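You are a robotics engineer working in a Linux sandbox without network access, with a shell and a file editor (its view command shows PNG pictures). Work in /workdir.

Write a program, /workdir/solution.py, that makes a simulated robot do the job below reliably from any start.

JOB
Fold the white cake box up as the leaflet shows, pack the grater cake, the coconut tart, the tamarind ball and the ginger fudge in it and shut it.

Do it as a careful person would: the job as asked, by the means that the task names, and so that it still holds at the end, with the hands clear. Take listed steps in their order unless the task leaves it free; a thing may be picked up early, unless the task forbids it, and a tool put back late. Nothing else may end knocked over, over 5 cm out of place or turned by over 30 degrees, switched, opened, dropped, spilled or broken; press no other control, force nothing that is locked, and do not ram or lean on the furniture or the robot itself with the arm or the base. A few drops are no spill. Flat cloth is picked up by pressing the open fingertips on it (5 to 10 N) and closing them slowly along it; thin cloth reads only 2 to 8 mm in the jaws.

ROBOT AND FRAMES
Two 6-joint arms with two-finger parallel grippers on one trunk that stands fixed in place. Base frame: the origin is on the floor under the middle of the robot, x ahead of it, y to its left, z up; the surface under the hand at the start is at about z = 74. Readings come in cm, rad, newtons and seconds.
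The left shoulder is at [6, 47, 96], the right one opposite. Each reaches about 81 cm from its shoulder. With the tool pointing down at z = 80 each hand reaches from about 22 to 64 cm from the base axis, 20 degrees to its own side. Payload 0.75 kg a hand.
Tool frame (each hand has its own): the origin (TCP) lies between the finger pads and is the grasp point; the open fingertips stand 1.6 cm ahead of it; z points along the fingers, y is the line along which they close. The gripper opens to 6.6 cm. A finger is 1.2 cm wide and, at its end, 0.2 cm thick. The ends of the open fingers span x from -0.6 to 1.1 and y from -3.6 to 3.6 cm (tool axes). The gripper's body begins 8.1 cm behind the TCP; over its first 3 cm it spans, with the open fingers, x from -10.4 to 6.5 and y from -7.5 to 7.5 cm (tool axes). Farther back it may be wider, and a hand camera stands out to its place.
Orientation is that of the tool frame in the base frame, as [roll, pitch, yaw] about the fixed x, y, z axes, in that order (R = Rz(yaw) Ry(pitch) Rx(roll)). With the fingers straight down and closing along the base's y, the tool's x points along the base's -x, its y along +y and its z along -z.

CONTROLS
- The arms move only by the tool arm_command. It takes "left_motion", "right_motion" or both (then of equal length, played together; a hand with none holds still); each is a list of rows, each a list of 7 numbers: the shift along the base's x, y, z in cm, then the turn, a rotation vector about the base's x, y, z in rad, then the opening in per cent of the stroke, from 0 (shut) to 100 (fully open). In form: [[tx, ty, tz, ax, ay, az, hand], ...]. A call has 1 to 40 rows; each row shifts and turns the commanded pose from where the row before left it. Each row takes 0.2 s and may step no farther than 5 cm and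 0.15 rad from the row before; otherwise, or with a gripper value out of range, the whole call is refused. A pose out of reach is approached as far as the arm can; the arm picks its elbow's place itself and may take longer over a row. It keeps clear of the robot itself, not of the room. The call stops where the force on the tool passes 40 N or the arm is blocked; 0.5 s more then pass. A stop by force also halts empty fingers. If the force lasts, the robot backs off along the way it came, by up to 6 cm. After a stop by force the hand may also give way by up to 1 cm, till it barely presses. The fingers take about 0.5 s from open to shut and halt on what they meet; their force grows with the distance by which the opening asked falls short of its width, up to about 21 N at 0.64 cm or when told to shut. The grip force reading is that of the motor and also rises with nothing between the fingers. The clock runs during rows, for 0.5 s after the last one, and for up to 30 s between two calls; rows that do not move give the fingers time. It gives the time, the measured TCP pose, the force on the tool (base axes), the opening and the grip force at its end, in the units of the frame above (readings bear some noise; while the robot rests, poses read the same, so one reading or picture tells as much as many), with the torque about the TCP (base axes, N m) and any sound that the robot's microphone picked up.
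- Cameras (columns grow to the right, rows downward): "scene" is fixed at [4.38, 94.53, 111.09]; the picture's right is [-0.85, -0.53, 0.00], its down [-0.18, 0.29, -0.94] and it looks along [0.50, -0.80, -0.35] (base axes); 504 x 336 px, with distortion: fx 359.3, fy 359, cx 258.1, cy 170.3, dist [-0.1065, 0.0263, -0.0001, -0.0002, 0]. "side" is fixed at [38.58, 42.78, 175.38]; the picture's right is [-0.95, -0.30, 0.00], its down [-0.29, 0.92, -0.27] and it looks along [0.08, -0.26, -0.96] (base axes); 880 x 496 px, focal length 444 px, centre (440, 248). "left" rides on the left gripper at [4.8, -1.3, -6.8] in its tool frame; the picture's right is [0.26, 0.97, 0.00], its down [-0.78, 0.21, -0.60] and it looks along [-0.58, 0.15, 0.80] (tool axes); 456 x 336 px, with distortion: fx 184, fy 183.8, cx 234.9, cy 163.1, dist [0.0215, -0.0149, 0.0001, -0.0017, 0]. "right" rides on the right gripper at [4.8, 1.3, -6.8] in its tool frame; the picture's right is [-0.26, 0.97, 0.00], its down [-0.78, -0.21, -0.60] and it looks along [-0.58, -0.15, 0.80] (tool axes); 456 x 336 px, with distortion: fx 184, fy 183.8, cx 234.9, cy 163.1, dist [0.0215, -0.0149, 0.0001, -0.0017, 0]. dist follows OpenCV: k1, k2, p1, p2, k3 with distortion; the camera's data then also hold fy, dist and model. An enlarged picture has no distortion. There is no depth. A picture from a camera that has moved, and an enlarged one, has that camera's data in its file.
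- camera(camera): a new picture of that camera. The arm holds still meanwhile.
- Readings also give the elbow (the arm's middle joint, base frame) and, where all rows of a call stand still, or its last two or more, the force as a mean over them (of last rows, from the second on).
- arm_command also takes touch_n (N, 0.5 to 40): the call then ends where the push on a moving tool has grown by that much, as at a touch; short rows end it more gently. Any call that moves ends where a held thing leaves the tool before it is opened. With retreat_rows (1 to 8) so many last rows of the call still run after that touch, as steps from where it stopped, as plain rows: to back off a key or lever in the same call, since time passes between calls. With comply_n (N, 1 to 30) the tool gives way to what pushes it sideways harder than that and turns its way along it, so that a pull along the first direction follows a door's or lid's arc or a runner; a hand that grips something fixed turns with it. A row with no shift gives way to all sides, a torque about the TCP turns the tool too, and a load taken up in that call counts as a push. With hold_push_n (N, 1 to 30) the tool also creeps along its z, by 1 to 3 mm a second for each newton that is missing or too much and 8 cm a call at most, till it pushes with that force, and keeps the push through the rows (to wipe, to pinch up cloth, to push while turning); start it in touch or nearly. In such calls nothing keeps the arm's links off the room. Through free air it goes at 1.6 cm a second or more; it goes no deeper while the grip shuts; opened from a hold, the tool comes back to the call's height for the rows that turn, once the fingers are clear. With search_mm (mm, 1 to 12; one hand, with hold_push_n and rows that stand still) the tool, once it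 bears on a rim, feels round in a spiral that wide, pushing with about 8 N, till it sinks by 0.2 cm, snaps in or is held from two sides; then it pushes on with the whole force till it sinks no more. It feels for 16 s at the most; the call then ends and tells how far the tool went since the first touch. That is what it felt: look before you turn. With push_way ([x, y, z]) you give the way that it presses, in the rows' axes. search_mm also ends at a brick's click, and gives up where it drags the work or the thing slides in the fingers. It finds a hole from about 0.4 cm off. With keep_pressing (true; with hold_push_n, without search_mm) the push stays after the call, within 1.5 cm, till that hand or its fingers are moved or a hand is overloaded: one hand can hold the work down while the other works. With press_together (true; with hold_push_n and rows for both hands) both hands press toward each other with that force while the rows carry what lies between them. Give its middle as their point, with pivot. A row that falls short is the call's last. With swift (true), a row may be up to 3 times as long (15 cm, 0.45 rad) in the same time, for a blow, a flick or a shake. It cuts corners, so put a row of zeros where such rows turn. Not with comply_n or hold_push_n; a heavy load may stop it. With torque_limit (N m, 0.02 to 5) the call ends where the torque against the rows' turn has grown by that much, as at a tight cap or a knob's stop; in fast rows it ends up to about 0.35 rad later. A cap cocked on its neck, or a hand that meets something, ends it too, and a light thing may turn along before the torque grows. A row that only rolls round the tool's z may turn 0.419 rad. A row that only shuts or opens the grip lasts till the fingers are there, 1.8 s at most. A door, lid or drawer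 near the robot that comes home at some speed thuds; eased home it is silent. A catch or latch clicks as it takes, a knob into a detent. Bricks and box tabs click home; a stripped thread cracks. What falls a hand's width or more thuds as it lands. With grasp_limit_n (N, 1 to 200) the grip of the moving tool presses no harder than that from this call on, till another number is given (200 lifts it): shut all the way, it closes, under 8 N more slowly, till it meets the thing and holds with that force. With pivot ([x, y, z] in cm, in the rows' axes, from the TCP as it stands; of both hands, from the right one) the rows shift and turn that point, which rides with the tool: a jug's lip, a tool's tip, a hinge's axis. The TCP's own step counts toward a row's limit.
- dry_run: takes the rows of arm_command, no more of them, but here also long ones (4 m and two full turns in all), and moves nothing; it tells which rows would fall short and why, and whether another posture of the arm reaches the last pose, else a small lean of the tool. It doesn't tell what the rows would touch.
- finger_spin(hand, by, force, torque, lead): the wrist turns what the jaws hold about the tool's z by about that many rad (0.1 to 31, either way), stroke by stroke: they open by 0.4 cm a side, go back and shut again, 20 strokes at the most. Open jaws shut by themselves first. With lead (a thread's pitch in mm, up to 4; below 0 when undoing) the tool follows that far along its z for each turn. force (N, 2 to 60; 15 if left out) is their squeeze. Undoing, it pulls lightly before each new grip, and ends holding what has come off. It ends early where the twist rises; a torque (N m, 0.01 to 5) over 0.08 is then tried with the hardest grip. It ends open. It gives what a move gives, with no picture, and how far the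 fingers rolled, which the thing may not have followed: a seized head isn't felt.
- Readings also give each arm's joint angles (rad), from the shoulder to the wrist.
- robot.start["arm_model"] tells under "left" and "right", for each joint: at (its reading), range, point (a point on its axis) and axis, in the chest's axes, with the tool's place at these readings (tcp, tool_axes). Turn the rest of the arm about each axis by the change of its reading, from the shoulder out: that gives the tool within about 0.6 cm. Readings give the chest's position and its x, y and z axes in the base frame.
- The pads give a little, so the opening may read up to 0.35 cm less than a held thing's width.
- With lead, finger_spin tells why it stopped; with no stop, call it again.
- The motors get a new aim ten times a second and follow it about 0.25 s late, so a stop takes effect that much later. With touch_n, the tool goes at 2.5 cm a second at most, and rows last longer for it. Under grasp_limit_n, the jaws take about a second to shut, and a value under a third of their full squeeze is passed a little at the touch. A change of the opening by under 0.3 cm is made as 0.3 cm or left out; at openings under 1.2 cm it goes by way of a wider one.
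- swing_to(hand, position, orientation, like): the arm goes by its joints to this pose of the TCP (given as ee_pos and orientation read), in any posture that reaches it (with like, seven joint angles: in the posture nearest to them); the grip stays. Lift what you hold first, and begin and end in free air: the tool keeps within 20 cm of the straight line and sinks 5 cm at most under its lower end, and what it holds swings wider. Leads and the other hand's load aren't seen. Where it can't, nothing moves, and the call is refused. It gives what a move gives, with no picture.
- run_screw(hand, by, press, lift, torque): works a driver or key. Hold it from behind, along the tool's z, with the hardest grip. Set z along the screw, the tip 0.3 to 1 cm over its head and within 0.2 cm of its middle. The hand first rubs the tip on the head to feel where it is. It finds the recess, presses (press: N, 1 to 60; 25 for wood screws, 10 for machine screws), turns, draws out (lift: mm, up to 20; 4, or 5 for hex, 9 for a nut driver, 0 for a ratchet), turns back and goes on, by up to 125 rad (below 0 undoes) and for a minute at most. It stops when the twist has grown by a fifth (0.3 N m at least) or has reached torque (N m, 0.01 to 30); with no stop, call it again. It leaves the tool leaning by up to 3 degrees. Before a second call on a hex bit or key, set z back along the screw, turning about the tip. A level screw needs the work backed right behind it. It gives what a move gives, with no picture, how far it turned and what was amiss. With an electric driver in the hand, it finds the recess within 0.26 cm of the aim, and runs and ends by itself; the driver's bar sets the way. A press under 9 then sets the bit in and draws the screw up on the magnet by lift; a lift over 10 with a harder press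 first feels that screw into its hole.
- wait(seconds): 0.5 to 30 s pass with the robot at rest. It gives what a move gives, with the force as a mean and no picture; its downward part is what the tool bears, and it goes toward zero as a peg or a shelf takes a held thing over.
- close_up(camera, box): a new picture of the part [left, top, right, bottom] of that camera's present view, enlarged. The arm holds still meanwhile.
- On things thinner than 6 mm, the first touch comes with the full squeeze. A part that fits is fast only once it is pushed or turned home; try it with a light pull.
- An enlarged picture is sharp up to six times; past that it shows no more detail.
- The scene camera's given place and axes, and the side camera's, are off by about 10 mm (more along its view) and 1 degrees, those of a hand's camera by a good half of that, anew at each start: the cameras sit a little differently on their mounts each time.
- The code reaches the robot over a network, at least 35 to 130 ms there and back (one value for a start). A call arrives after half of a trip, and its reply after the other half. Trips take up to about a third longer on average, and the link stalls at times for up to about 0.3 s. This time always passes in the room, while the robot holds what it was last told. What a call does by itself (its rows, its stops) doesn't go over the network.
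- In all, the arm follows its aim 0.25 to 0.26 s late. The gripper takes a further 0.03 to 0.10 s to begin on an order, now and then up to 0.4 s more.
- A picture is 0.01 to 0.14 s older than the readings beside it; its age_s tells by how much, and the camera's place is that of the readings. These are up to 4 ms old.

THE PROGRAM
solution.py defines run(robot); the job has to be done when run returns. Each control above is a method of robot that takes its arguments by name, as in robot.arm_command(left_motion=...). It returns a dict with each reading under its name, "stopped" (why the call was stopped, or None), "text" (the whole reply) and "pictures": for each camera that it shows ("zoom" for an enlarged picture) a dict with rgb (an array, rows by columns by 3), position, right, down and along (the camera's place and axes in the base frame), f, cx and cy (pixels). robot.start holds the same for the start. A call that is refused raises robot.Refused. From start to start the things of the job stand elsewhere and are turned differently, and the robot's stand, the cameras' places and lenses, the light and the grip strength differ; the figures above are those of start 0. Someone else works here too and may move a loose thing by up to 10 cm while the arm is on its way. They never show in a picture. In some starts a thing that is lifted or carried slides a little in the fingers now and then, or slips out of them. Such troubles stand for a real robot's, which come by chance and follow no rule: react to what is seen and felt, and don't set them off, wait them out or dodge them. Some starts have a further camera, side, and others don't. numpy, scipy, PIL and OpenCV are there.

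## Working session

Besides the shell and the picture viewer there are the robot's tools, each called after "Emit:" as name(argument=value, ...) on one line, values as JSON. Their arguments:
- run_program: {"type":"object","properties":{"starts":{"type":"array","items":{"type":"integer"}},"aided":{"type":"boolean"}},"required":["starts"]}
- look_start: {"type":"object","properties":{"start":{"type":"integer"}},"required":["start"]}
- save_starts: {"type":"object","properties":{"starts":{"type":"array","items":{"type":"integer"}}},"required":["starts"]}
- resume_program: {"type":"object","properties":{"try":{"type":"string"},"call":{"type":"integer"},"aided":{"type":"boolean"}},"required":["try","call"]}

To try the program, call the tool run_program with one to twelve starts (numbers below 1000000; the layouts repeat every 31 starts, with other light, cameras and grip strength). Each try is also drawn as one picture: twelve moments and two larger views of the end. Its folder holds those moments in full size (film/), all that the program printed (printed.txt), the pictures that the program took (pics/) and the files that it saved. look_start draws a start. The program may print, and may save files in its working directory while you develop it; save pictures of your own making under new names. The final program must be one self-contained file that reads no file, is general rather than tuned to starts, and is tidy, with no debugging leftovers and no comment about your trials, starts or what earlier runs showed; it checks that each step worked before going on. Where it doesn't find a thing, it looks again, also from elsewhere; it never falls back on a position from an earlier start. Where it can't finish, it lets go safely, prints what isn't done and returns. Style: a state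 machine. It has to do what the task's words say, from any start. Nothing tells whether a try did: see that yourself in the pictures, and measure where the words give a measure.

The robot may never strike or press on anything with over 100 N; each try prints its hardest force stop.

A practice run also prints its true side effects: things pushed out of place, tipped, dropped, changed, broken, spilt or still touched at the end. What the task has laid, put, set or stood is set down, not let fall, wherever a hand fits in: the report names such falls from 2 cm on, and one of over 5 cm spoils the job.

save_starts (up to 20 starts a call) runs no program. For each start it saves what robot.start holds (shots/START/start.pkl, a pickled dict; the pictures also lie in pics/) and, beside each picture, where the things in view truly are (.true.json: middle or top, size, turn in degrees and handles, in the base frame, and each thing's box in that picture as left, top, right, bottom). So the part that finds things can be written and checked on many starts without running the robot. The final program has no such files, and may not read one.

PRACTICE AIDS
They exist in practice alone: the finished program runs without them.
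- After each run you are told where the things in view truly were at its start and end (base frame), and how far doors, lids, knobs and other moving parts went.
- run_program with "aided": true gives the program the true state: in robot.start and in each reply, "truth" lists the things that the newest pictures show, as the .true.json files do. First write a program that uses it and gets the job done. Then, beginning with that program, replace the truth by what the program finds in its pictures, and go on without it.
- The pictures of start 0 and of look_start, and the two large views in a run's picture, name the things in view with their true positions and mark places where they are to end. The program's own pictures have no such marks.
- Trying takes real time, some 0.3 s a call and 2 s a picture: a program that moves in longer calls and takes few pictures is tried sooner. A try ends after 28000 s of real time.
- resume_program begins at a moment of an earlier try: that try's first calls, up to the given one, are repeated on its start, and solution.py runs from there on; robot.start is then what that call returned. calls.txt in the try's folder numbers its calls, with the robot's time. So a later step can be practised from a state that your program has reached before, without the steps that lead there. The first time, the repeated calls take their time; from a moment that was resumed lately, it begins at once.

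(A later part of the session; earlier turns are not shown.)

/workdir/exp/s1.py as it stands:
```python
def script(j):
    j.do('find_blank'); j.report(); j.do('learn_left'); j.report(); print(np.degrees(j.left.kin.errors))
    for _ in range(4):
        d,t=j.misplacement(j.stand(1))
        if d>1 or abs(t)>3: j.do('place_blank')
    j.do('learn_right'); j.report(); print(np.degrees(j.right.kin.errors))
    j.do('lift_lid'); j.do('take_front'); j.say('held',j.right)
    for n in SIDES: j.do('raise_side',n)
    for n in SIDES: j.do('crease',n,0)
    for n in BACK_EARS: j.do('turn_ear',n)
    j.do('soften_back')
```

```bash
cd /workdir; cat src/sight.py src/room.py
```

```text
# ---------------------------------------------------------------- sight

NAMES = list(PANELS)
PIVOT = np.array([40., 15., TABLE])


def sides_of(outline):
    """Corners, side vectors and outward normals of a convex outline."""
    a = np.array(outline, float)
    d = np.roll(a, -1, 0) - a
    n = np.c_[d[:, 1], -d[:, 0]] / np.linalg.norm(d, axis=1)[:, None]
    return a, d, n * np.sign(((a - a.mean(0)) * n).sum(1))[:, None]


class Outline:
    """Points along the panels' borders, each with its panel and the panel joined to it there (-1 at a cut edge)."""

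    def __init__(self, step=.9):
        self.lines = np.zeros((len(NAMES), 8, 3))
        self.lines[..., 2] = -9
        points, normals, panels = [], [], []
        for k, name in enumerate(NAMES):
            a, d, n = sides_of(PANELS[name][3])
            self.lines[k, :len(a)] = np.c_[n, -(a * n).sum(1)]
            for corner, side, normal in zip(a, d, n):
                count = int(np.linalg.norm(side) / step)
                points += [corner + side * (i + .5) / count for i in range(count)]
                normals += [normal] * count
                panels += [k] * count
        self.points, self.normals, self.panel = np.array(points), np.array(normals), np.array(panels)
        beyond = np.c_[self.points + .08 * self.normals, np.ones(len(points))]
        inside = np.einsum('pij,nj->npi', self.lines, beyond).max(2) < 0
        parent = np.array([NAMES.index(PANELS[n][0] or n) for n in NAMES])
        inside &= (parent == self.panel[:, None]) | (np.arange(len(NAMES)) == parent[self.panel][:, None])
        self.joined = np.where(inside.any(1), inside.argmax(1), -1)

    def seen(self, box, eye):
        """The edges that show from a point: places, directions out of their face, panels, and if a cut rim shows."""
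        R, t = map(np.array, zip(*(box.placement(name) for name in NAMES)))
        local = np.einsum('pji,pj->pi', R, eye - t)
        upper, k = local[:, 2] > CARD / 2, self.panel
        flat = np.c_[self.points, CARD * upper[k]]
        points = np.einsum('nij,nj->ni', R[k], flat) + t[k]
        ray = local[k] - flat
        cut = self.joined < 0
        keep = (cut | (upper[self.joined] != upper[k])) & (np.abs(ray[:, 2]) > .1 * np.linalg.norm(ray, axis=1))
        there = np.einsum('pji,npj->npi', R, points[:, None] - t)
        part = (CARD / 2 - there[..., 2]) / (local[:, 2] - there[..., 2] + 1e-9)
        hit = there + part[..., None] * (local - there)
        hit[..., 2] = 1
        hidden = (np.einsum('pij,npj->npi', self.lines, hit).max(2) < .05) & (part > 0) & (part < 1)
        others = np.arange(len(NAMES))
        keep &= ~(hidden & (others != k[:, None]) & (others != self.joined[:, None])).any(1)
        out = np.einsum('nij,nj->ni', R[k][..., :2], self.normals)
        along = np.cross(R[k][..., 2], out)
        rim = cut & ((ray[:, :2] * self.normals).sum(1) > 0)
        return points[keep], out[keep], along[keep], k[keep], rim[keep]


OUTLINE = Outline()


class View:
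    """A picture without distortion, its maps of light, greenness and card, and its camera."""

    def __init__(self, name, picture, joints=None, loaded=False):
        self.name, self.joints, rgb = name, joints, np.asarray(picture['rgb'], np.uint8)
        self.slack = (.05, .0005) if joints is None else (.4, .02) if loaded else (.1, .004)
        self.size = np.array(rgb.shape[1::-1])
        self.f, self.centre = np.array([picture['f'], picture.get('fy', picture['f'])]), np.array([picture['cx'], picture['cy']])
        self.given = np.array([picture[k] for k in ('right', 'down', 'along')]).T, np.array(picture['position'], float)
        self.axes, self.eye = self.given
        if 'dist' in picture:
            K = np.r_[np.c_[np.diag(self.f), self.centre], [[0, 0, 1]]]
            rgb = cv2.undistort(rgb, K, np.array(picture['dist'], float))
        rgb = cv2.GaussianBlur(rgb.astype(np.float32), (0, 0), .7) + 4
        least = rgb.min(2)
        white = np.median(rgb[(least >= np.percentile(least, 94)) & (least <= np.percentile(least, 98))], axis=0)
        self.colour = np.log(rgb / white)
        light, green = self.colour.mean(2), self.colour[..., 1] - self.colour[..., 0]
        dark = cv2.morphologyEx(np.uint8(self.colour.max(2) < -1.15), cv2.MORPH_OPEN, np.ones((4, 4)))
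        self.known = 1 - cv2.dilate(dark, np.ones((5, 5))).astype(np.float32)
        self.card = np.clip((.2 - green) / .1, 0, 1) * np.clip((light + 1.4) / .4, 0, 1)
        self.maps = np.dstack([light, green, self.card, self.known]).astype(np.float32)
        self.contrast = ((2 * self.card - 1) * self.known).astype(np.float32)

    def project(self, points):
        local = (points - self.eye) @ self.axes
        return local[..., :2] / np.maximum(local[..., 2:], .1) * self.f + self.centre

    def on_plane(self, pixels, z):
        rays = np.c_[(np.atleast_2d(pixels) - self.centre) / self.f, np.ones(np.size(pixels) // 2)] @ self.axes.T
        return self.eye + rays * ((z - self.eye[2]) / rays[:, 2:])

    def sample(self, maps, pixels):
        return cv2.remap(maps, pixels.astype(np.float32), None, cv2.INTER_LINEAR)

    def edges(self, box, reach):
        points, out, along, panel, rim = OUTLINE.seen(box, self.eye)
        pixels = self.project(points)
        keep = ((points - self.eye) @ self.axes[:, 2] > 3) & (pixels > 2).all(1) & (pixels < self.size - 3).all(1)
        return Edges(self, reach, *(x[keep] for x in (points, out, along, panel, rim))) if keep.any() else None

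    def evidence(self, box):
        """How much the picture speaks for the box's edges, how many of them it shows and how many it should."""
        edges = self.edges(box, 2)
        if not edges:
            return np.zeros(3)
        known, like = edges.known[:, 2], (edges.like * [.6, 1, 1, 1, .6]).max(1)
        odds = np.where(edges.rim, .25 + 2.2 * like, .6 + 1.8 * like) * (.2 + .8 * edges.card[:, 1:4].max(1))
        return np.array([np.log(odds[known]).sum(), (like[known] > .25).sum(), known.sum()])

    def cover(self, box):
        mask = np.zeros(self.size[::-1], np.uint8)
        for name in PANELS:
            corners = box.corners([name])
            if ((corners - self.eye) @ self.axes[:, 2]).min() > 1:
                cv2.fillConvexPoly(mask, self.project(corners).round().astype(np.int32), 1)
        return mask

    def silhouette(self, box):
        """Points just inside and just outside the box's silhouette, with +1 and -1."""
        points, out = (x[::2] for x in OUTLINE.seen(box, self.eye)[:2])
        border = self.sample(self.cover(box), self.project(points + 1.2 * out)[None])[0] == 0 if len(points) else []
        points, out = points[border], out[border]
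        return np.r_[points - out, points + 1.2 * out], np.repeat([1., -1.], len(points))


class Edges:
    """The picture along short lines across the model's visible edges."""

    def __init__(self, view, reach, points, out, along, panel, rim):
        pixels, depth = view.project(points), (points - view.eye) @ view.axes[:, 2]
        tangent = view.project(points + .02 * along) - pixels
        tangent /= np.linalg.norm(tangent, axis=1)[:, None] + 1e-9
        normal = tangent[:, ::-1] * [1, -1]
        normal *= np.sign(((view.project(points + .02 * out) - pixels) * normal).sum(1))[:, None]
        pull = np.c_[normal * view.f, -(normal * (pixels - view.centre)).sum(1)] / depth[:, None] @ view.axes.T
        self.pixels, self.panel, self.rim = pixels, panel, rim
        self.wrench, self.scale = np.c_[pull, np.cross(points - PIVOT, pull)], np.linalg.norm(pull, axis=1)
        line = pixels[:, None] + np.arange(-reach - 2, reach + 3)[:, None] * normal[:, None]
        light, green, card, known = np.mean([view.sample(view.maps, line + s * tangent[:, None]) for s in (-2, 0, 2)], 0).T
        fall, rise = light[1:-3] - light[3:-1], np.maximum(green[3:-1] - green[1:-3], 0)
        self.step = np.hypot(np.where(rim, np.maximum(fall, 0), fall), 2 * rise).T
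        self.known, self.card = np.minimum(known[:-4], known[4:]).T > .9, card[:-4].T
        self.like = self.step ** 2 / (self.step ** 2 + .15 ** 2) * np.where(fall + rise > 0, 1, .6).T * self.card * self.known

    def peaks(self):
        """Strength and exact place of the edges met along each line."""
        before, here, after = self.step[:, :-2], self.step[:, 1:-1], self.step[:, 2:]
        offset = np.clip(.5 * (before - after) / np.minimum(before + after - 2 * here, -1e-6), -.5, .5)
        n = here.shape[1] // 2
        return self.like[:, 1:-1] * ((here >= before) & (here > after)), np.arange(-n, n + 1) + offset


def twists(axes, point, slide=False):
    """Rows (shift at the pivot, turn) for turning about the columns of axes, after those for sliding along them."""
    axes = axes.T
    turns = np.c_[np.cross(axes, PIVOT - point), axes]
    return np.r_[np.c_[axes, 0 * axes], turns] if slide else turns


def search(views, outline, origin, radius, turn, step=1.):
    """The shift and turn on the table at which a pale thing's outline(view) best parts it from the green around."""
    steps = np.arange(-radius, radius + .01, step)
    shifts = np.stack(np.meshgrid(steps, steps, 0.), -1).reshape(-1, 1, 3)
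    turns = np.radians(np.arange(-turn, turn + .01, 3 * step))
    score = np.zeros((len(turns), len(shifts)))
    for view in views:
        points, signs = outline(view)
        for k, angle in enumerate(turns if len(points) else ()):
            placed = (points - origin) @ spin(UP * angle).T + origin + shifts
            score[k] += view.sample(view.contrast, view.project(placed)) @ signs
    k, n = np.unravel_index(score.argmax(), score.shape)
    return score[k, n], shifts[n, 0], np.degrees(turns[k])


class Tracker:
    """Least-squares estimate, with its covariance, of the box and of the errors of cameras and joints."""
    CAMERA = {'scene': 0, 'side': 6, 'left': 12, 'right': 18}
    ARM = {'left': 24, 'right': 30}
    POSE, FOLD, SIZE = 36, 41, 41 + len(NAMES)
    WEIGHT = .25

    def __init__(self, arms):
        self.arms, self.errors, self.box = arms, np.zeros(self.POSE), None
        fixed, mount, joints = [1.] * 3 + [.016] * 3, [.45] * 3 + [.008] * 3, [.02, .012, .014, .04, .03, .03]
        self.P = np.diag(np.square(2 * fixed + 2 * mount + 2 * joints + [0.] * (self.SIZE - self.POSE)))

    def loosen(self, index, sigma, anew):
        if anew:
            self.P[index], self.P[:, index] = 0, 0
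        self.P[index, index] += np.square(sigma)

    def expect(self, box=None, slide=.3, turn=1., lift=0., bend=1., folds=()):
        """Tell how far the box may be from where it is thought to be; folds: name -> (angle, doubt), in degrees."""
        box = box or self.box
        if not lift:
            box = box.stood(*box.origin[:2], box.yaw)
        self.box = box.folded({name: angle for name, (angle, _) in dict(folds).items()})
        tilt = max(lift / 12, .006)
        self.loosen(self.POSE + np.array([0, 1, 5]), [slide, slide, np.radians(turn)], False)
        self.loosen(self.POSE + np.array([2, 3, 4]), [max(lift, .03), tilt, tilt], True)
        self.loosen(np.arange(self.FOLD + 1, self.SIZE), np.radians(bend), False)
        for name, (_, doubt) in dict(folds).items():
            self.loosen(self.FOLD + NAMES.index(name), np.radians(doubt), True)

    def doubt(self, name):
        k = self.FOLD + NAMES.index(name)
        return np.degrees(np.sqrt(self.P[k, k]))

    def aim(self, view, errors=None, own=0):
        """Put a view's camera where it truly is."""
        errors = self.errors if errors is None else errors
        axes, eye = view.given
        if view.name in self.ARM:
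            eye, axes = self.arms[view.name].displaced(view.joints, errors[self.ARM[view.name]:][:6], eye, axes)
        error = errors[self.CAMERA[view.name]:][:6] + own
        view.eye, view.axes = eye + axes @ error[:3], axes @ spin(error[3:])
        return view

    def state(self, x, views):
        """The box for the corrections x; the views' cameras are set to match."""
        for k, view in enumerate(views):
            self.aim(view, self.errors + x[:self.POSE], x[self.SIZE + 6 * k:][:6])
        folds = {name: self.box.folds[name] + np.degrees(x[self.FOLD + k]) for k, name in enumerate(NAMES) if k}
        return Box(self.box.origin + x[self.POSE:][:3], spin(x[self.POSE + 3:][:3]) @ self.box.axes, folds)

    def measure(self, x, views, reach):
        """Edge candidates of all views, and how each correction moves the model's edges across them."""
        box, moves = self.state(x, views), np.zeros((len(NAMES), len(x), 6))
        moves[0, self.POSE:][:6] = twists(np.eye(3), box.origin, True)
        for k, name in list(enumerate(NAMES))[1:]:
            point, axes = box.crease(name)
            moves[k] = moves[NAMES.index(PANELS[name][0])]
            moves[k, self.FOLD + k] = twists(axes[:, 1:2], point + axes[:, 2] * CARD / 2)
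        found = []
        for k, view in enumerate(views):
            edges, camera = view.edges(box, reach), np.zeros((len(x), 6))
            if edges:
                camera[self.CAMERA[view.name]:][:6] = camera[self.SIZE + 6 * k:][:6] = twists(view.axes, view.eye, True)
                if view.name in self.ARM:
                    joints = self.arms[view.name].chain(view.joints)[0]
                    camera[self.ARM[view.name]:][:6] = [twists(axis[:, None], point)[0] for axis, point in joints]
                J = np.einsum('ndk,nk->nd', (moves - camera)[edges.panel], edges.wrench)
                found.append((J, *edges.peaks(), np.hypot(.7, .06 * edges.scale)))
        return [np.concatenate(part) for part in zip(*found)] if found else None

    def anneal(self, x, views, information, window, stages):
        """Draw the model onto the nearest edges through ever narrower windows."""
        H = information
        for reach, widths in stages:
            measured = self.measure(x, views, reach)
            if not measured:
                break
            J, strength, place, least = measured
            spread, step = np.sqrt(((J @ window) * J).sum(1)), np.zeros(len(x))
            for width in widths:
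                s = np.clip(width * spread, least, reach / 2.5)
                near = strength ** 2 * np.exp(-.5 * ((place - (J @ step)[:, None]) / s[:, None]) ** 2)
                total = near.sum(1) + 1e-9
                weight = self.WEIGHT * total / (total + .15) / s ** 2
                H = information + J.T @ (J * weight[:, None])
                step = np.linalg.solve(H, J.T @ (weight * (near * place).sum(1) / total) - information @ x)
            x = x + step
        return x, H

    def scan(self, x, views, k, sigma):
        """Try one crease at all likely angles."""
        angle, x = np.radians(self.box.folds[NAMES[k - self.FOLD]]), x.copy()
        tries = np.arange(max(-3 * sigma, -.15 - angle), min(3 * sigma, 3. - angle), .06)
        scores = []
        for x[k] in tries:
            box = self.state(x, views)
            scores.append(self.WEIGHT * sum(view.evidence(box)[0] for view in views) - .5 * (x[k] / sigma) ** 2)
        x[k] = tries[np.argmax(scores)]
        return x

    def fit(self, views, start=None):
        """Corrections, their information, the evidence for them and the share of edges found."""
        own = np.repeat([view.slack for view in views], 3)
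        prior = block_diag(self.P, np.diag(np.square(own))) + 1e-9 * np.eye(self.SIZE + 6 * len(views))
        x, window = np.zeros(len(prior)), prior.copy()
        if start is not None:
            pose = self.POSE + np.array([0, 1, 5])
            x[pose] = start
            prior[pose, pose] += np.square(start)
        information, sigma = np.linalg.inv(prior), np.sqrt(np.diag(prior))
        wide = [k for k in range(self.FOLD + 1, self.SIZE) if sigma[k] > .1]
        for _ in range(2):
            x, _ = self.anneal(x, views, information, window, ((36, (1.2, 1.2, 1, .8, .6)), (18, (.5, .4, .3, .2, .15))))
            if not wide:
                break
            for k in wide:
                x = self.scan(x, views, k, sigma[k])
                window[k], window[:, k], window[k, k] = 0, 0, .04 ** 2
        x, H = self.anneal(x, views, information, window, ((8, (.2, .15, .1, .05)), (6, (0, 0, 0))))
        box = self.state(x, views)
        score, found, seen = np.sum([view.evidence(box) for view in views], 0)
        return score, found / (seen + 10), x, H

    def accept(self, views, x, H):
        self.box, self.errors = self.state(x, views), self.errors + x[:self.POSE]
        self.P = np.linalg.inv(H)[:self.SIZE, :self.SIZE]
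        for name, k in self.ARM.items():
            self.arms[name].errors = self.errors[k:k + 6]

    def search(self, views, box, *extent):
        return search(views, lambda view: self.aim(view).silhouette(box), box.origin, *extent)

    def update(self, views):
        """Fit the pictures, searching wider if the box is not where it was thought; False if it is not found."""
        best = self.fit(views)
        if best[1] < .8:
            _, shift, turn = self.search(views, self.box, 12, 30)
            best = max(best, self.fit(views, np.r_[shift[:2], np.radians(turn)]), key=lambda result: result[0])
        self.share = best[1]
        if best[1] > .55:
            self.accept(views, *best[2:])
        return best[1] > .55

    def find_blank(self, views):
        """Find the flat blank anywhere on the table."""
        guesses = []
        for yaw in range(0, 360, 60):
            box = Box([46, 25, TABLE], yawed(yaw))
            score, shift, turn = self.search(views, box, 26, 30, 2)
            guesses.append((score, Box(box.origin + shift, yawed(yaw + turn))))
        self.expect(box, 1.5, 4, bend=0)
        fits = []
        for _, self.box in sorted(guesses, key=lambda guess: -guess[0])[:4]:
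            fits.append((self.fit(views)[0], self.box))
        self.box = max(fits, key=lambda fit: fit[0])[1]
        return self.update(views)


# ---------------------------------------------------------------- leaflet, table, tray and sweets

TRAY, TRAY_FLOOR = np.array([18., 19., 1.2]), .4


def find_sheet(views, origin, yaw, corners, radius, turn):
    """Place and turn of a pale four-sided thing, given its corners in its own axes; and how well it fits, 0 to 1."""
    sides = np.roll(corners, -1, 0) - corners
    border = np.concatenate([corners + sides * k for k in np.linspace(.05, .95, 12)])
    inward = np.tile([unit(side) for side in np.roll(sides, -1, 0)], (12, 1))
    for step in (1.5, .3):
        points = np.r_[border + max(step, .5) * inward, border - max(step, .5) * inward] @ yawed(yaw).T + origin
        signs = np.repeat([1., -1.], len(border))
        score, shift, by = search(views, lambda view: (points, signs), origin, radius, turn, step)
        origin, yaw, radius, turn = origin + shift, yaw + by, 1.8, 5.4
    return origin, yaw, score / (sum(view.sample(view.known, view.project(points)[None]).sum() for view in views) + 20)


class Room:
    """What the arms must keep off: the table, the robot's stand and the leaflet on its easel."""
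    LEAFLET = np.array([[0, -21, 0], [0, 21, 0], [15.1, 21, 26.2], [15.1, -21, 26.2]])

    def __init__(self):
        self.foot, self.facing, self.corner = None, None, np.zeros(2)

    def find_leaflet(self, views):
        foot, yaw, fit = find_sheet(views, np.array([68., 33., TABLE]), 0, self.LEAFLET, 21, 27)
        if fit > .3:
            self.foot, self.facing = foot, yawed(yaw)

    def find_table(self, views):
        """Find the near edge and the right end of the table, where its green begins."""
        for axis, across, along in ((0, np.arange(10., 45), np.arange(-15., 50)), (1, np.arange(-48., -12), np.arange(36., 62))):
            cells = np.stack(np.meshgrid(across, along, TABLE), -1)[:, :, 0][..., [axis, 1 - axis, 2]]
            green = sum(view.sample(np.float32((view.colour[..., 1] - view.colour[..., 0] > .15) * view.known), view.project(cells))
                        for view in views).sum(0)
            self.corner[axis] = across[3 + np.correlate(green, [-1, -1, -1, 0, 1, 1, 1]).argmax()]

    def inside(self, points):
        """How far points lie inside the table's near edge and its right end."""
        return (np.asarray(points)[..., :2] - self.corner).min()

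    def off_leaflet(self, points):
        if self.foot is None:
            return np.inf
        x, y, z = ((points - self.foot) @ self.facing).T
        return np.maximum.reduce([z * .5 - x * .866, np.abs(y) - 21, z - 26.2]).min()

    def clearance(self, points):
        stand = np.maximum(points[:, 0] - 19, points[:, 2] - 86).min()
        return min(points[:, 2].min() - TABLE, stand, self.off_leaflet(points))


def find_tray(views, near, yaw, radius, turn):
    corners = np.array([[-.5, -.5, 1], [.5, -.5, 1], [.5, .5, 1], [-.5, .5, 1]]) * TRAY
    return find_sheet(views, np.r_[near[:2], TABLE], yaw, corners, radius, turn)


def ring(*levels):
    angles = np.linspace(0, 2 * np.pi, 16, endpoint=False)
    return np.array([[r * np.cos(a), r * np.sin(a), z] for r, z in levels for a in angles])


def block(x, y, z):
    return np.array([[a * x / 2, b * y / 2, c * z] for a in (-1, 1) for b in (-1, 1) for c in (0, 1)])


# name: (corners of its solid, log of red over green and of green over blue)
SWEETS = {'coconut tart': (ring((2.1, 0), (2.55, 1.3), (1.5, 2.1)), (.23, .3)),
          'grater cake': (block(4.2, 4.2, 2.2), (.45, -.17)),
          'ginger fudge': (block(5, 3, 2), (.39, .55)),
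          'tamarind ball': (ring((.9, 0), (1.5, .6), (1.65, 1.3), (1.4, 2), (.6, 2.6)), (.23, .13))}


def blobs(view, room, floor):
    """Patches of warm colour on the table: mask, colour and rough place."""
    warmth = view.colour[..., :2] - view.colour[..., 1:]
    warm = np.uint8((warmth[..., 0] > .1) & (view.colour[..., 0] > -2.1))
    warm = cv2.morphologyEx(cv2.morphologyEx(warm, cv2.MORPH_CLOSE, np.ones((2, 2))), cv2.MORPH_OPEN, np.ones((4, 4)))
    count, parts, _, middles = cv2.connectedComponentsWithStats(warm)
    places = view.on_plane(middles, floor + 1.1) - 1.1 * UP
    return [(parts == k, np.median(warmth[parts == k], axis=0), places[k]) for k in range(1, count) if room.inside(places[k]) > 0]


def find_sweets(view, room, floor):
    """The sweets in a picture, standing at the height of a floor: name -> (overlap with its solid, place, yaw)."""
    found = {}
    for mask, colour, place in blobs(view, room, floor):
        name = min(SWEETS, key=lambda name: np.linalg.norm(colour - SWEETS[name][1]))
        middle, solid = np.argwhere(mask).mean(0)[::-1], SWEETS[name][0]
        for yaw in range(0, 180, 4 if len(solid) == 8 else 180):
            for _ in range(3):
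                hull = cv2.convexHull(np.float32(view.project(solid @ yawed(yaw).T + place)))
                m = cv2.moments(hull)
                seen, drawn = view.on_plane([middle, np.array([m['m10'], m['m01']]) / (m['m00'] + 1e-9)], floor + 1.1)
                place = place + seen - drawn
            drawn = cv2.fillConvexPoly(np.zeros(mask.shape, np.uint8), np.int32(hull * 8), 1, shift=3) > 0
            overlap = (drawn & mask).sum() / (drawn | mask).sum()
            if overlap > found.get(name, (.45,))[0]:
                found[name] = overlap, place, yaw
    return found
```

```bash
cd /workdir; cat exp/dbg2.py exp/s2.py tools/out.sh; cat tools/v1.py tools/s1.py
```

```text
import pickle,time,base64,zlib,traceback
np.set_printoptions(precision=2,suppress=True,linewidth=200)
_out=open('out.txt','w')
def print(*a):
    _out.write(' '.join(str(x) for x in a)+'\n'); _out.flush()
short=lambda k:k.replace('left ','L').replace('right ','R').replace('front','f').replace('back','b').replace(' ','').replace('lidwing','wing').replace('lidflap','flap').replace('innerwall','inner').replace('walltop','top')
class DJob(Job):
    def __init__(s,robot):
        s.T={}; s.n=0; s.shown={}; s.fresh=set(); s.looks=[]; s.saved={}; s.tag=''
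        if 'STATE' in globals():
            st=pickle.loads(zlib.decompress(base64.b64decode(STATE))); now=dict(robot.start); robot.start.update(st['start']); robot.start['pictures']={}
            Job.__init__(s,robot); s.now=now; s.restore(st)
        else:
            s.start0={k:robot.start[k] for k in ('arm_model','chest position')}
            s.pics0={k:{**v,'rgb':np.full_like(v['rgb'],128)} for k,v in robot.start['pictures'].items() if k in ('scene','side')}
            Job.__init__(s,robot)
        s.note(robot.start)
    verbose=''
    KEEP=('done','tray','home','sweets','lifted','grasp','n','T','start0','pics0','tries','stands','packed')
    def mark(s):
        t=s.tracker; b=t.box
        st=dict(start=s.start0,own={k:getattr(s,k) for k in s.KEEP if hasattr(s,k)},box=b and (b.origin,b.axes,b.folds),errors=t.errors,P=t.P.astype('f4'),room=dict(vars(s.room)),busy=[h.name for h in s.busy],hands=[(h.opening,h.sense) for h in s.hands])
        s.saved[s.n]=base64.b64encode(zlib.compress(pickle.dumps(st))).decode(); pickle.dump(s.saved,open('states.pkl','wb'))
    def restore(s,st):
        vars(s).update(st['own']); t=s.tracker; t.box=Box(*st['box']); t.errors=st['errors']; t.P=st['P'].astype(float)+1e-7*np.eye(t.SIZE); vars(s.room).update(st['room']); s.busy={getattr(s,n) for n in st['busy']}
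        for h,(o,se) in zip(s.hands,st['hands']): h.opening,h.sense,h.kin.errors=o,se,t.errors[t.ARM[h.name]:][:6]
        s.fixed=[s.view(k,v) for k,v in s.pics0.items()]; s.first=None
    def note(s,r):
        for t in r.get('truth',[]):
            n=t['name'].replace('white cake box','box').replace('box ',''); s.T[n]=t; s.fresh.add(n)
    def call(s,control,**a):
        r=Job.call(s,control,**a); s.n+=1; s.note(r)
        if s.verbose and control=='arm_command':
            for h in s.hands:
                if h.name+'_motion' in a and h.name[0] in s.verbose: s.say('',h)
        for l in r['text'].split('\n'):
            if 'out of reach' in l: print('  !',s.n,l[:5],l[55:170]); break
            if 'heard' in l or 'click' in l or 'thud' in l: print('  !',s.n,l[:100])
        return r
    def view(s,name,picture):
        v=Job.view(s,name,picture); v.picture=picture; return v
    def look(s,*hands):
        s.fresh=set(); t0=time.process_time(); s.expect(slide=0,turn=0,bend=0); t=s.tracker; before=dict(n=s.n,box=(t.box.origin,t.box.axes,t.box.folds),errors=t.errors.copy(),P=t.P.copy(),lifted=s.lifted)
        update=t.update
        def spy(views):
            before.update(P=t.P.copy(),views=[(v.name,{**v.picture,'rgb':cv2.imencode('.jpg',v.picture['rgb'],[1,97])[1]},v.joints,v.slack) for v in views],T={k:s.T[k] for k in s.fresh}); s.looks.append(before); return update(views)
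        t.update=spy
        try: return Job.look(s,*hands)
        finally: t.update=update; s.report('%.1fs'%(time.process_time()-t0))
    def report(s,text=''):
        b=s.box; T=s.T.get('box'); o=[]
        for k in NAMES[1:]:
            e=b.folds[k]; tr=s.T[k].get('now') if k in s.fresh else None; key=e if tr is None else tr
            if abs(key-s.shown.get(k,0))>4 or (tr is not None and abs(e-tr)>7): o.append('%s=%.0f/%s'%(short(k),e,'?' if tr is None else round(tr))); s.shown[k]=key
        d='' if 'box' not in s.fresh else 'd%s %.0f'%((b.at(0,0,.15)-T['centre']).round(1),wrapped(b.yaw-T['yaw']))
        print('  ',s.n,'%.2f'%s.tracker.share,text,'(%.1f %.1f %.0f)'%(*b.origin[:2],b.yaw),d,*o)
    def approach(s,hand,way,variants):
        poses,v=Job.approach(s,hand,way,variants); m=hand.kin.follow(hand.q,poses)[1]
        print('     ',hand.name[0],np.round(np.array(v,float)).astype(int).tolist(),'m%.2f'%m); return poses,v
    def say(s,t,h=None):
        h=h or s.left; B=yawed(s.box.yaw); o=s.box.level().origin; f=lambda v:'('+' '.join('%.1f'%x for x in v)+')'; tips=[B.T@(h.tip+k*h.R[:,1]*h.width/2-o) for k in ((-1,1) if h.width>.8 else (0,))]
        print('     ',s.n,t,h.name[0],'w%.2f'%h.width,*map(f,tips),'F',*(B.T@h.force).round().astype(int))
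    def do(s,state,*a):
        s.mark(); print(s.n,state,*a,'t%d'%s.now['time_s']); getattr(s,state)(*a)
    def finish(s):
        s.mark(); print('END',s.n); pickle.dump(s.looks,open('looks.pkl','wb'))
def run(robot):
    j=DJob(robot)
    try: script(j)
    except Exception as e: print('EXC',j.n,traceback.format_exc()[-500:])
    j.finish()
def script(j):
    global CYC
    CYC=0; j.do('raise_side',SIDES[0]); j.verbose='l'; CYC=1; j.do('raise_side',SIDES[1]); j.verbose=''
    CYC=2; j.do('raise_side',SIDES[0]); CYC=0; j.do('raise_side',SIDES[1])
#!/bin/bash
cat $(ls -d /workdir/runs/* | tail -${1:-1} | head -1)/out.txt
import pickle,numpy as np,cv2,json,sys,time
for f in ('core','box','sight','room'): exec(compile(open(f'/workdir/src/{f}.py').read(),f'/workdir/src/{f}.py','exec'))
np.set_printoptions(precision=2,suppress=True,linewidth=200)
def draw(v,rgb,box,k=1):
    im=cv2.resize(rgb[...,::-1],None,fx=k,fy=k,interpolation=cv2.INTER_CUBIC); e=v.edges(box,2)
    if e is None: return im
    for p,l,kn in zip(e.pixels,e.like[:,1:4].max(1),e.known[:,2]):
        cv2.circle(im,tuple(int(x) for x in ((p+.5)*k-.5)*8),9,(255,128,0) if not kn else (0,255,255) if l>.25 else (0,0,255),-1,cv2.LINE_AA,3)
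    return im
def sheet(ims,cols,name='view/a.png',size=None):
    w,h=size or ims[0].shape[1::-1]; ims=[cv2.resize(i,(w,h),interpolation=cv2.INTER_AREA) for i in ims]; ims+=[ims[0]*0]*(-len(ims)%cols)
    cv2.imwrite('/workdir/'+name,np.vstack([np.hstack(ims[i:i+cols]) for i in range(0,len(ims),cols)]))
def shot(s):
    st=pickle.load(open(f'/workdir/shots/{s}/start.pkl','rb')); T={}
    for c in ('scene','side','left','right'): T.update({t['name'].replace('white cake ',''):t for t in json.load(open(f'/workdir/shots/{s}/pics/000_{c}.true.json'))['things']})
    tr=Tracker({h:Kinematics(st['arm_model'][h],np.array(st['chest position']),Room()) for h in ('left','right')})
    V={c:View(c,p,np.array(st[c+'_joint angles'])[Kinematics.JOINTS] if c in tr.ARM else None) for c,p in st['pictures'].items()}
    return st,T,tr,V
def found(s):
    st,T,tr,V=shot(s); e,o,y,_,P=pickle.load(open('/workdir/view/found.pkl','rb'))[s]; tr.errors,tr.box,tr.P=e,Box(o,yawed(y)),P
    for v in V.values(): tr.aim(v)
    return st,T,tr,V
import sys; sys.path.insert(0,'/workdir/tools')
from v1 import *
ims=[]
for s in map(int,sys.argv[1:]):
    for c in ('scene','side','left','right'): ims.append(cv2.imread(f'shots/{s}/pics/000_{c}.png'))
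sheet(ims,4,size=(456,300))
```

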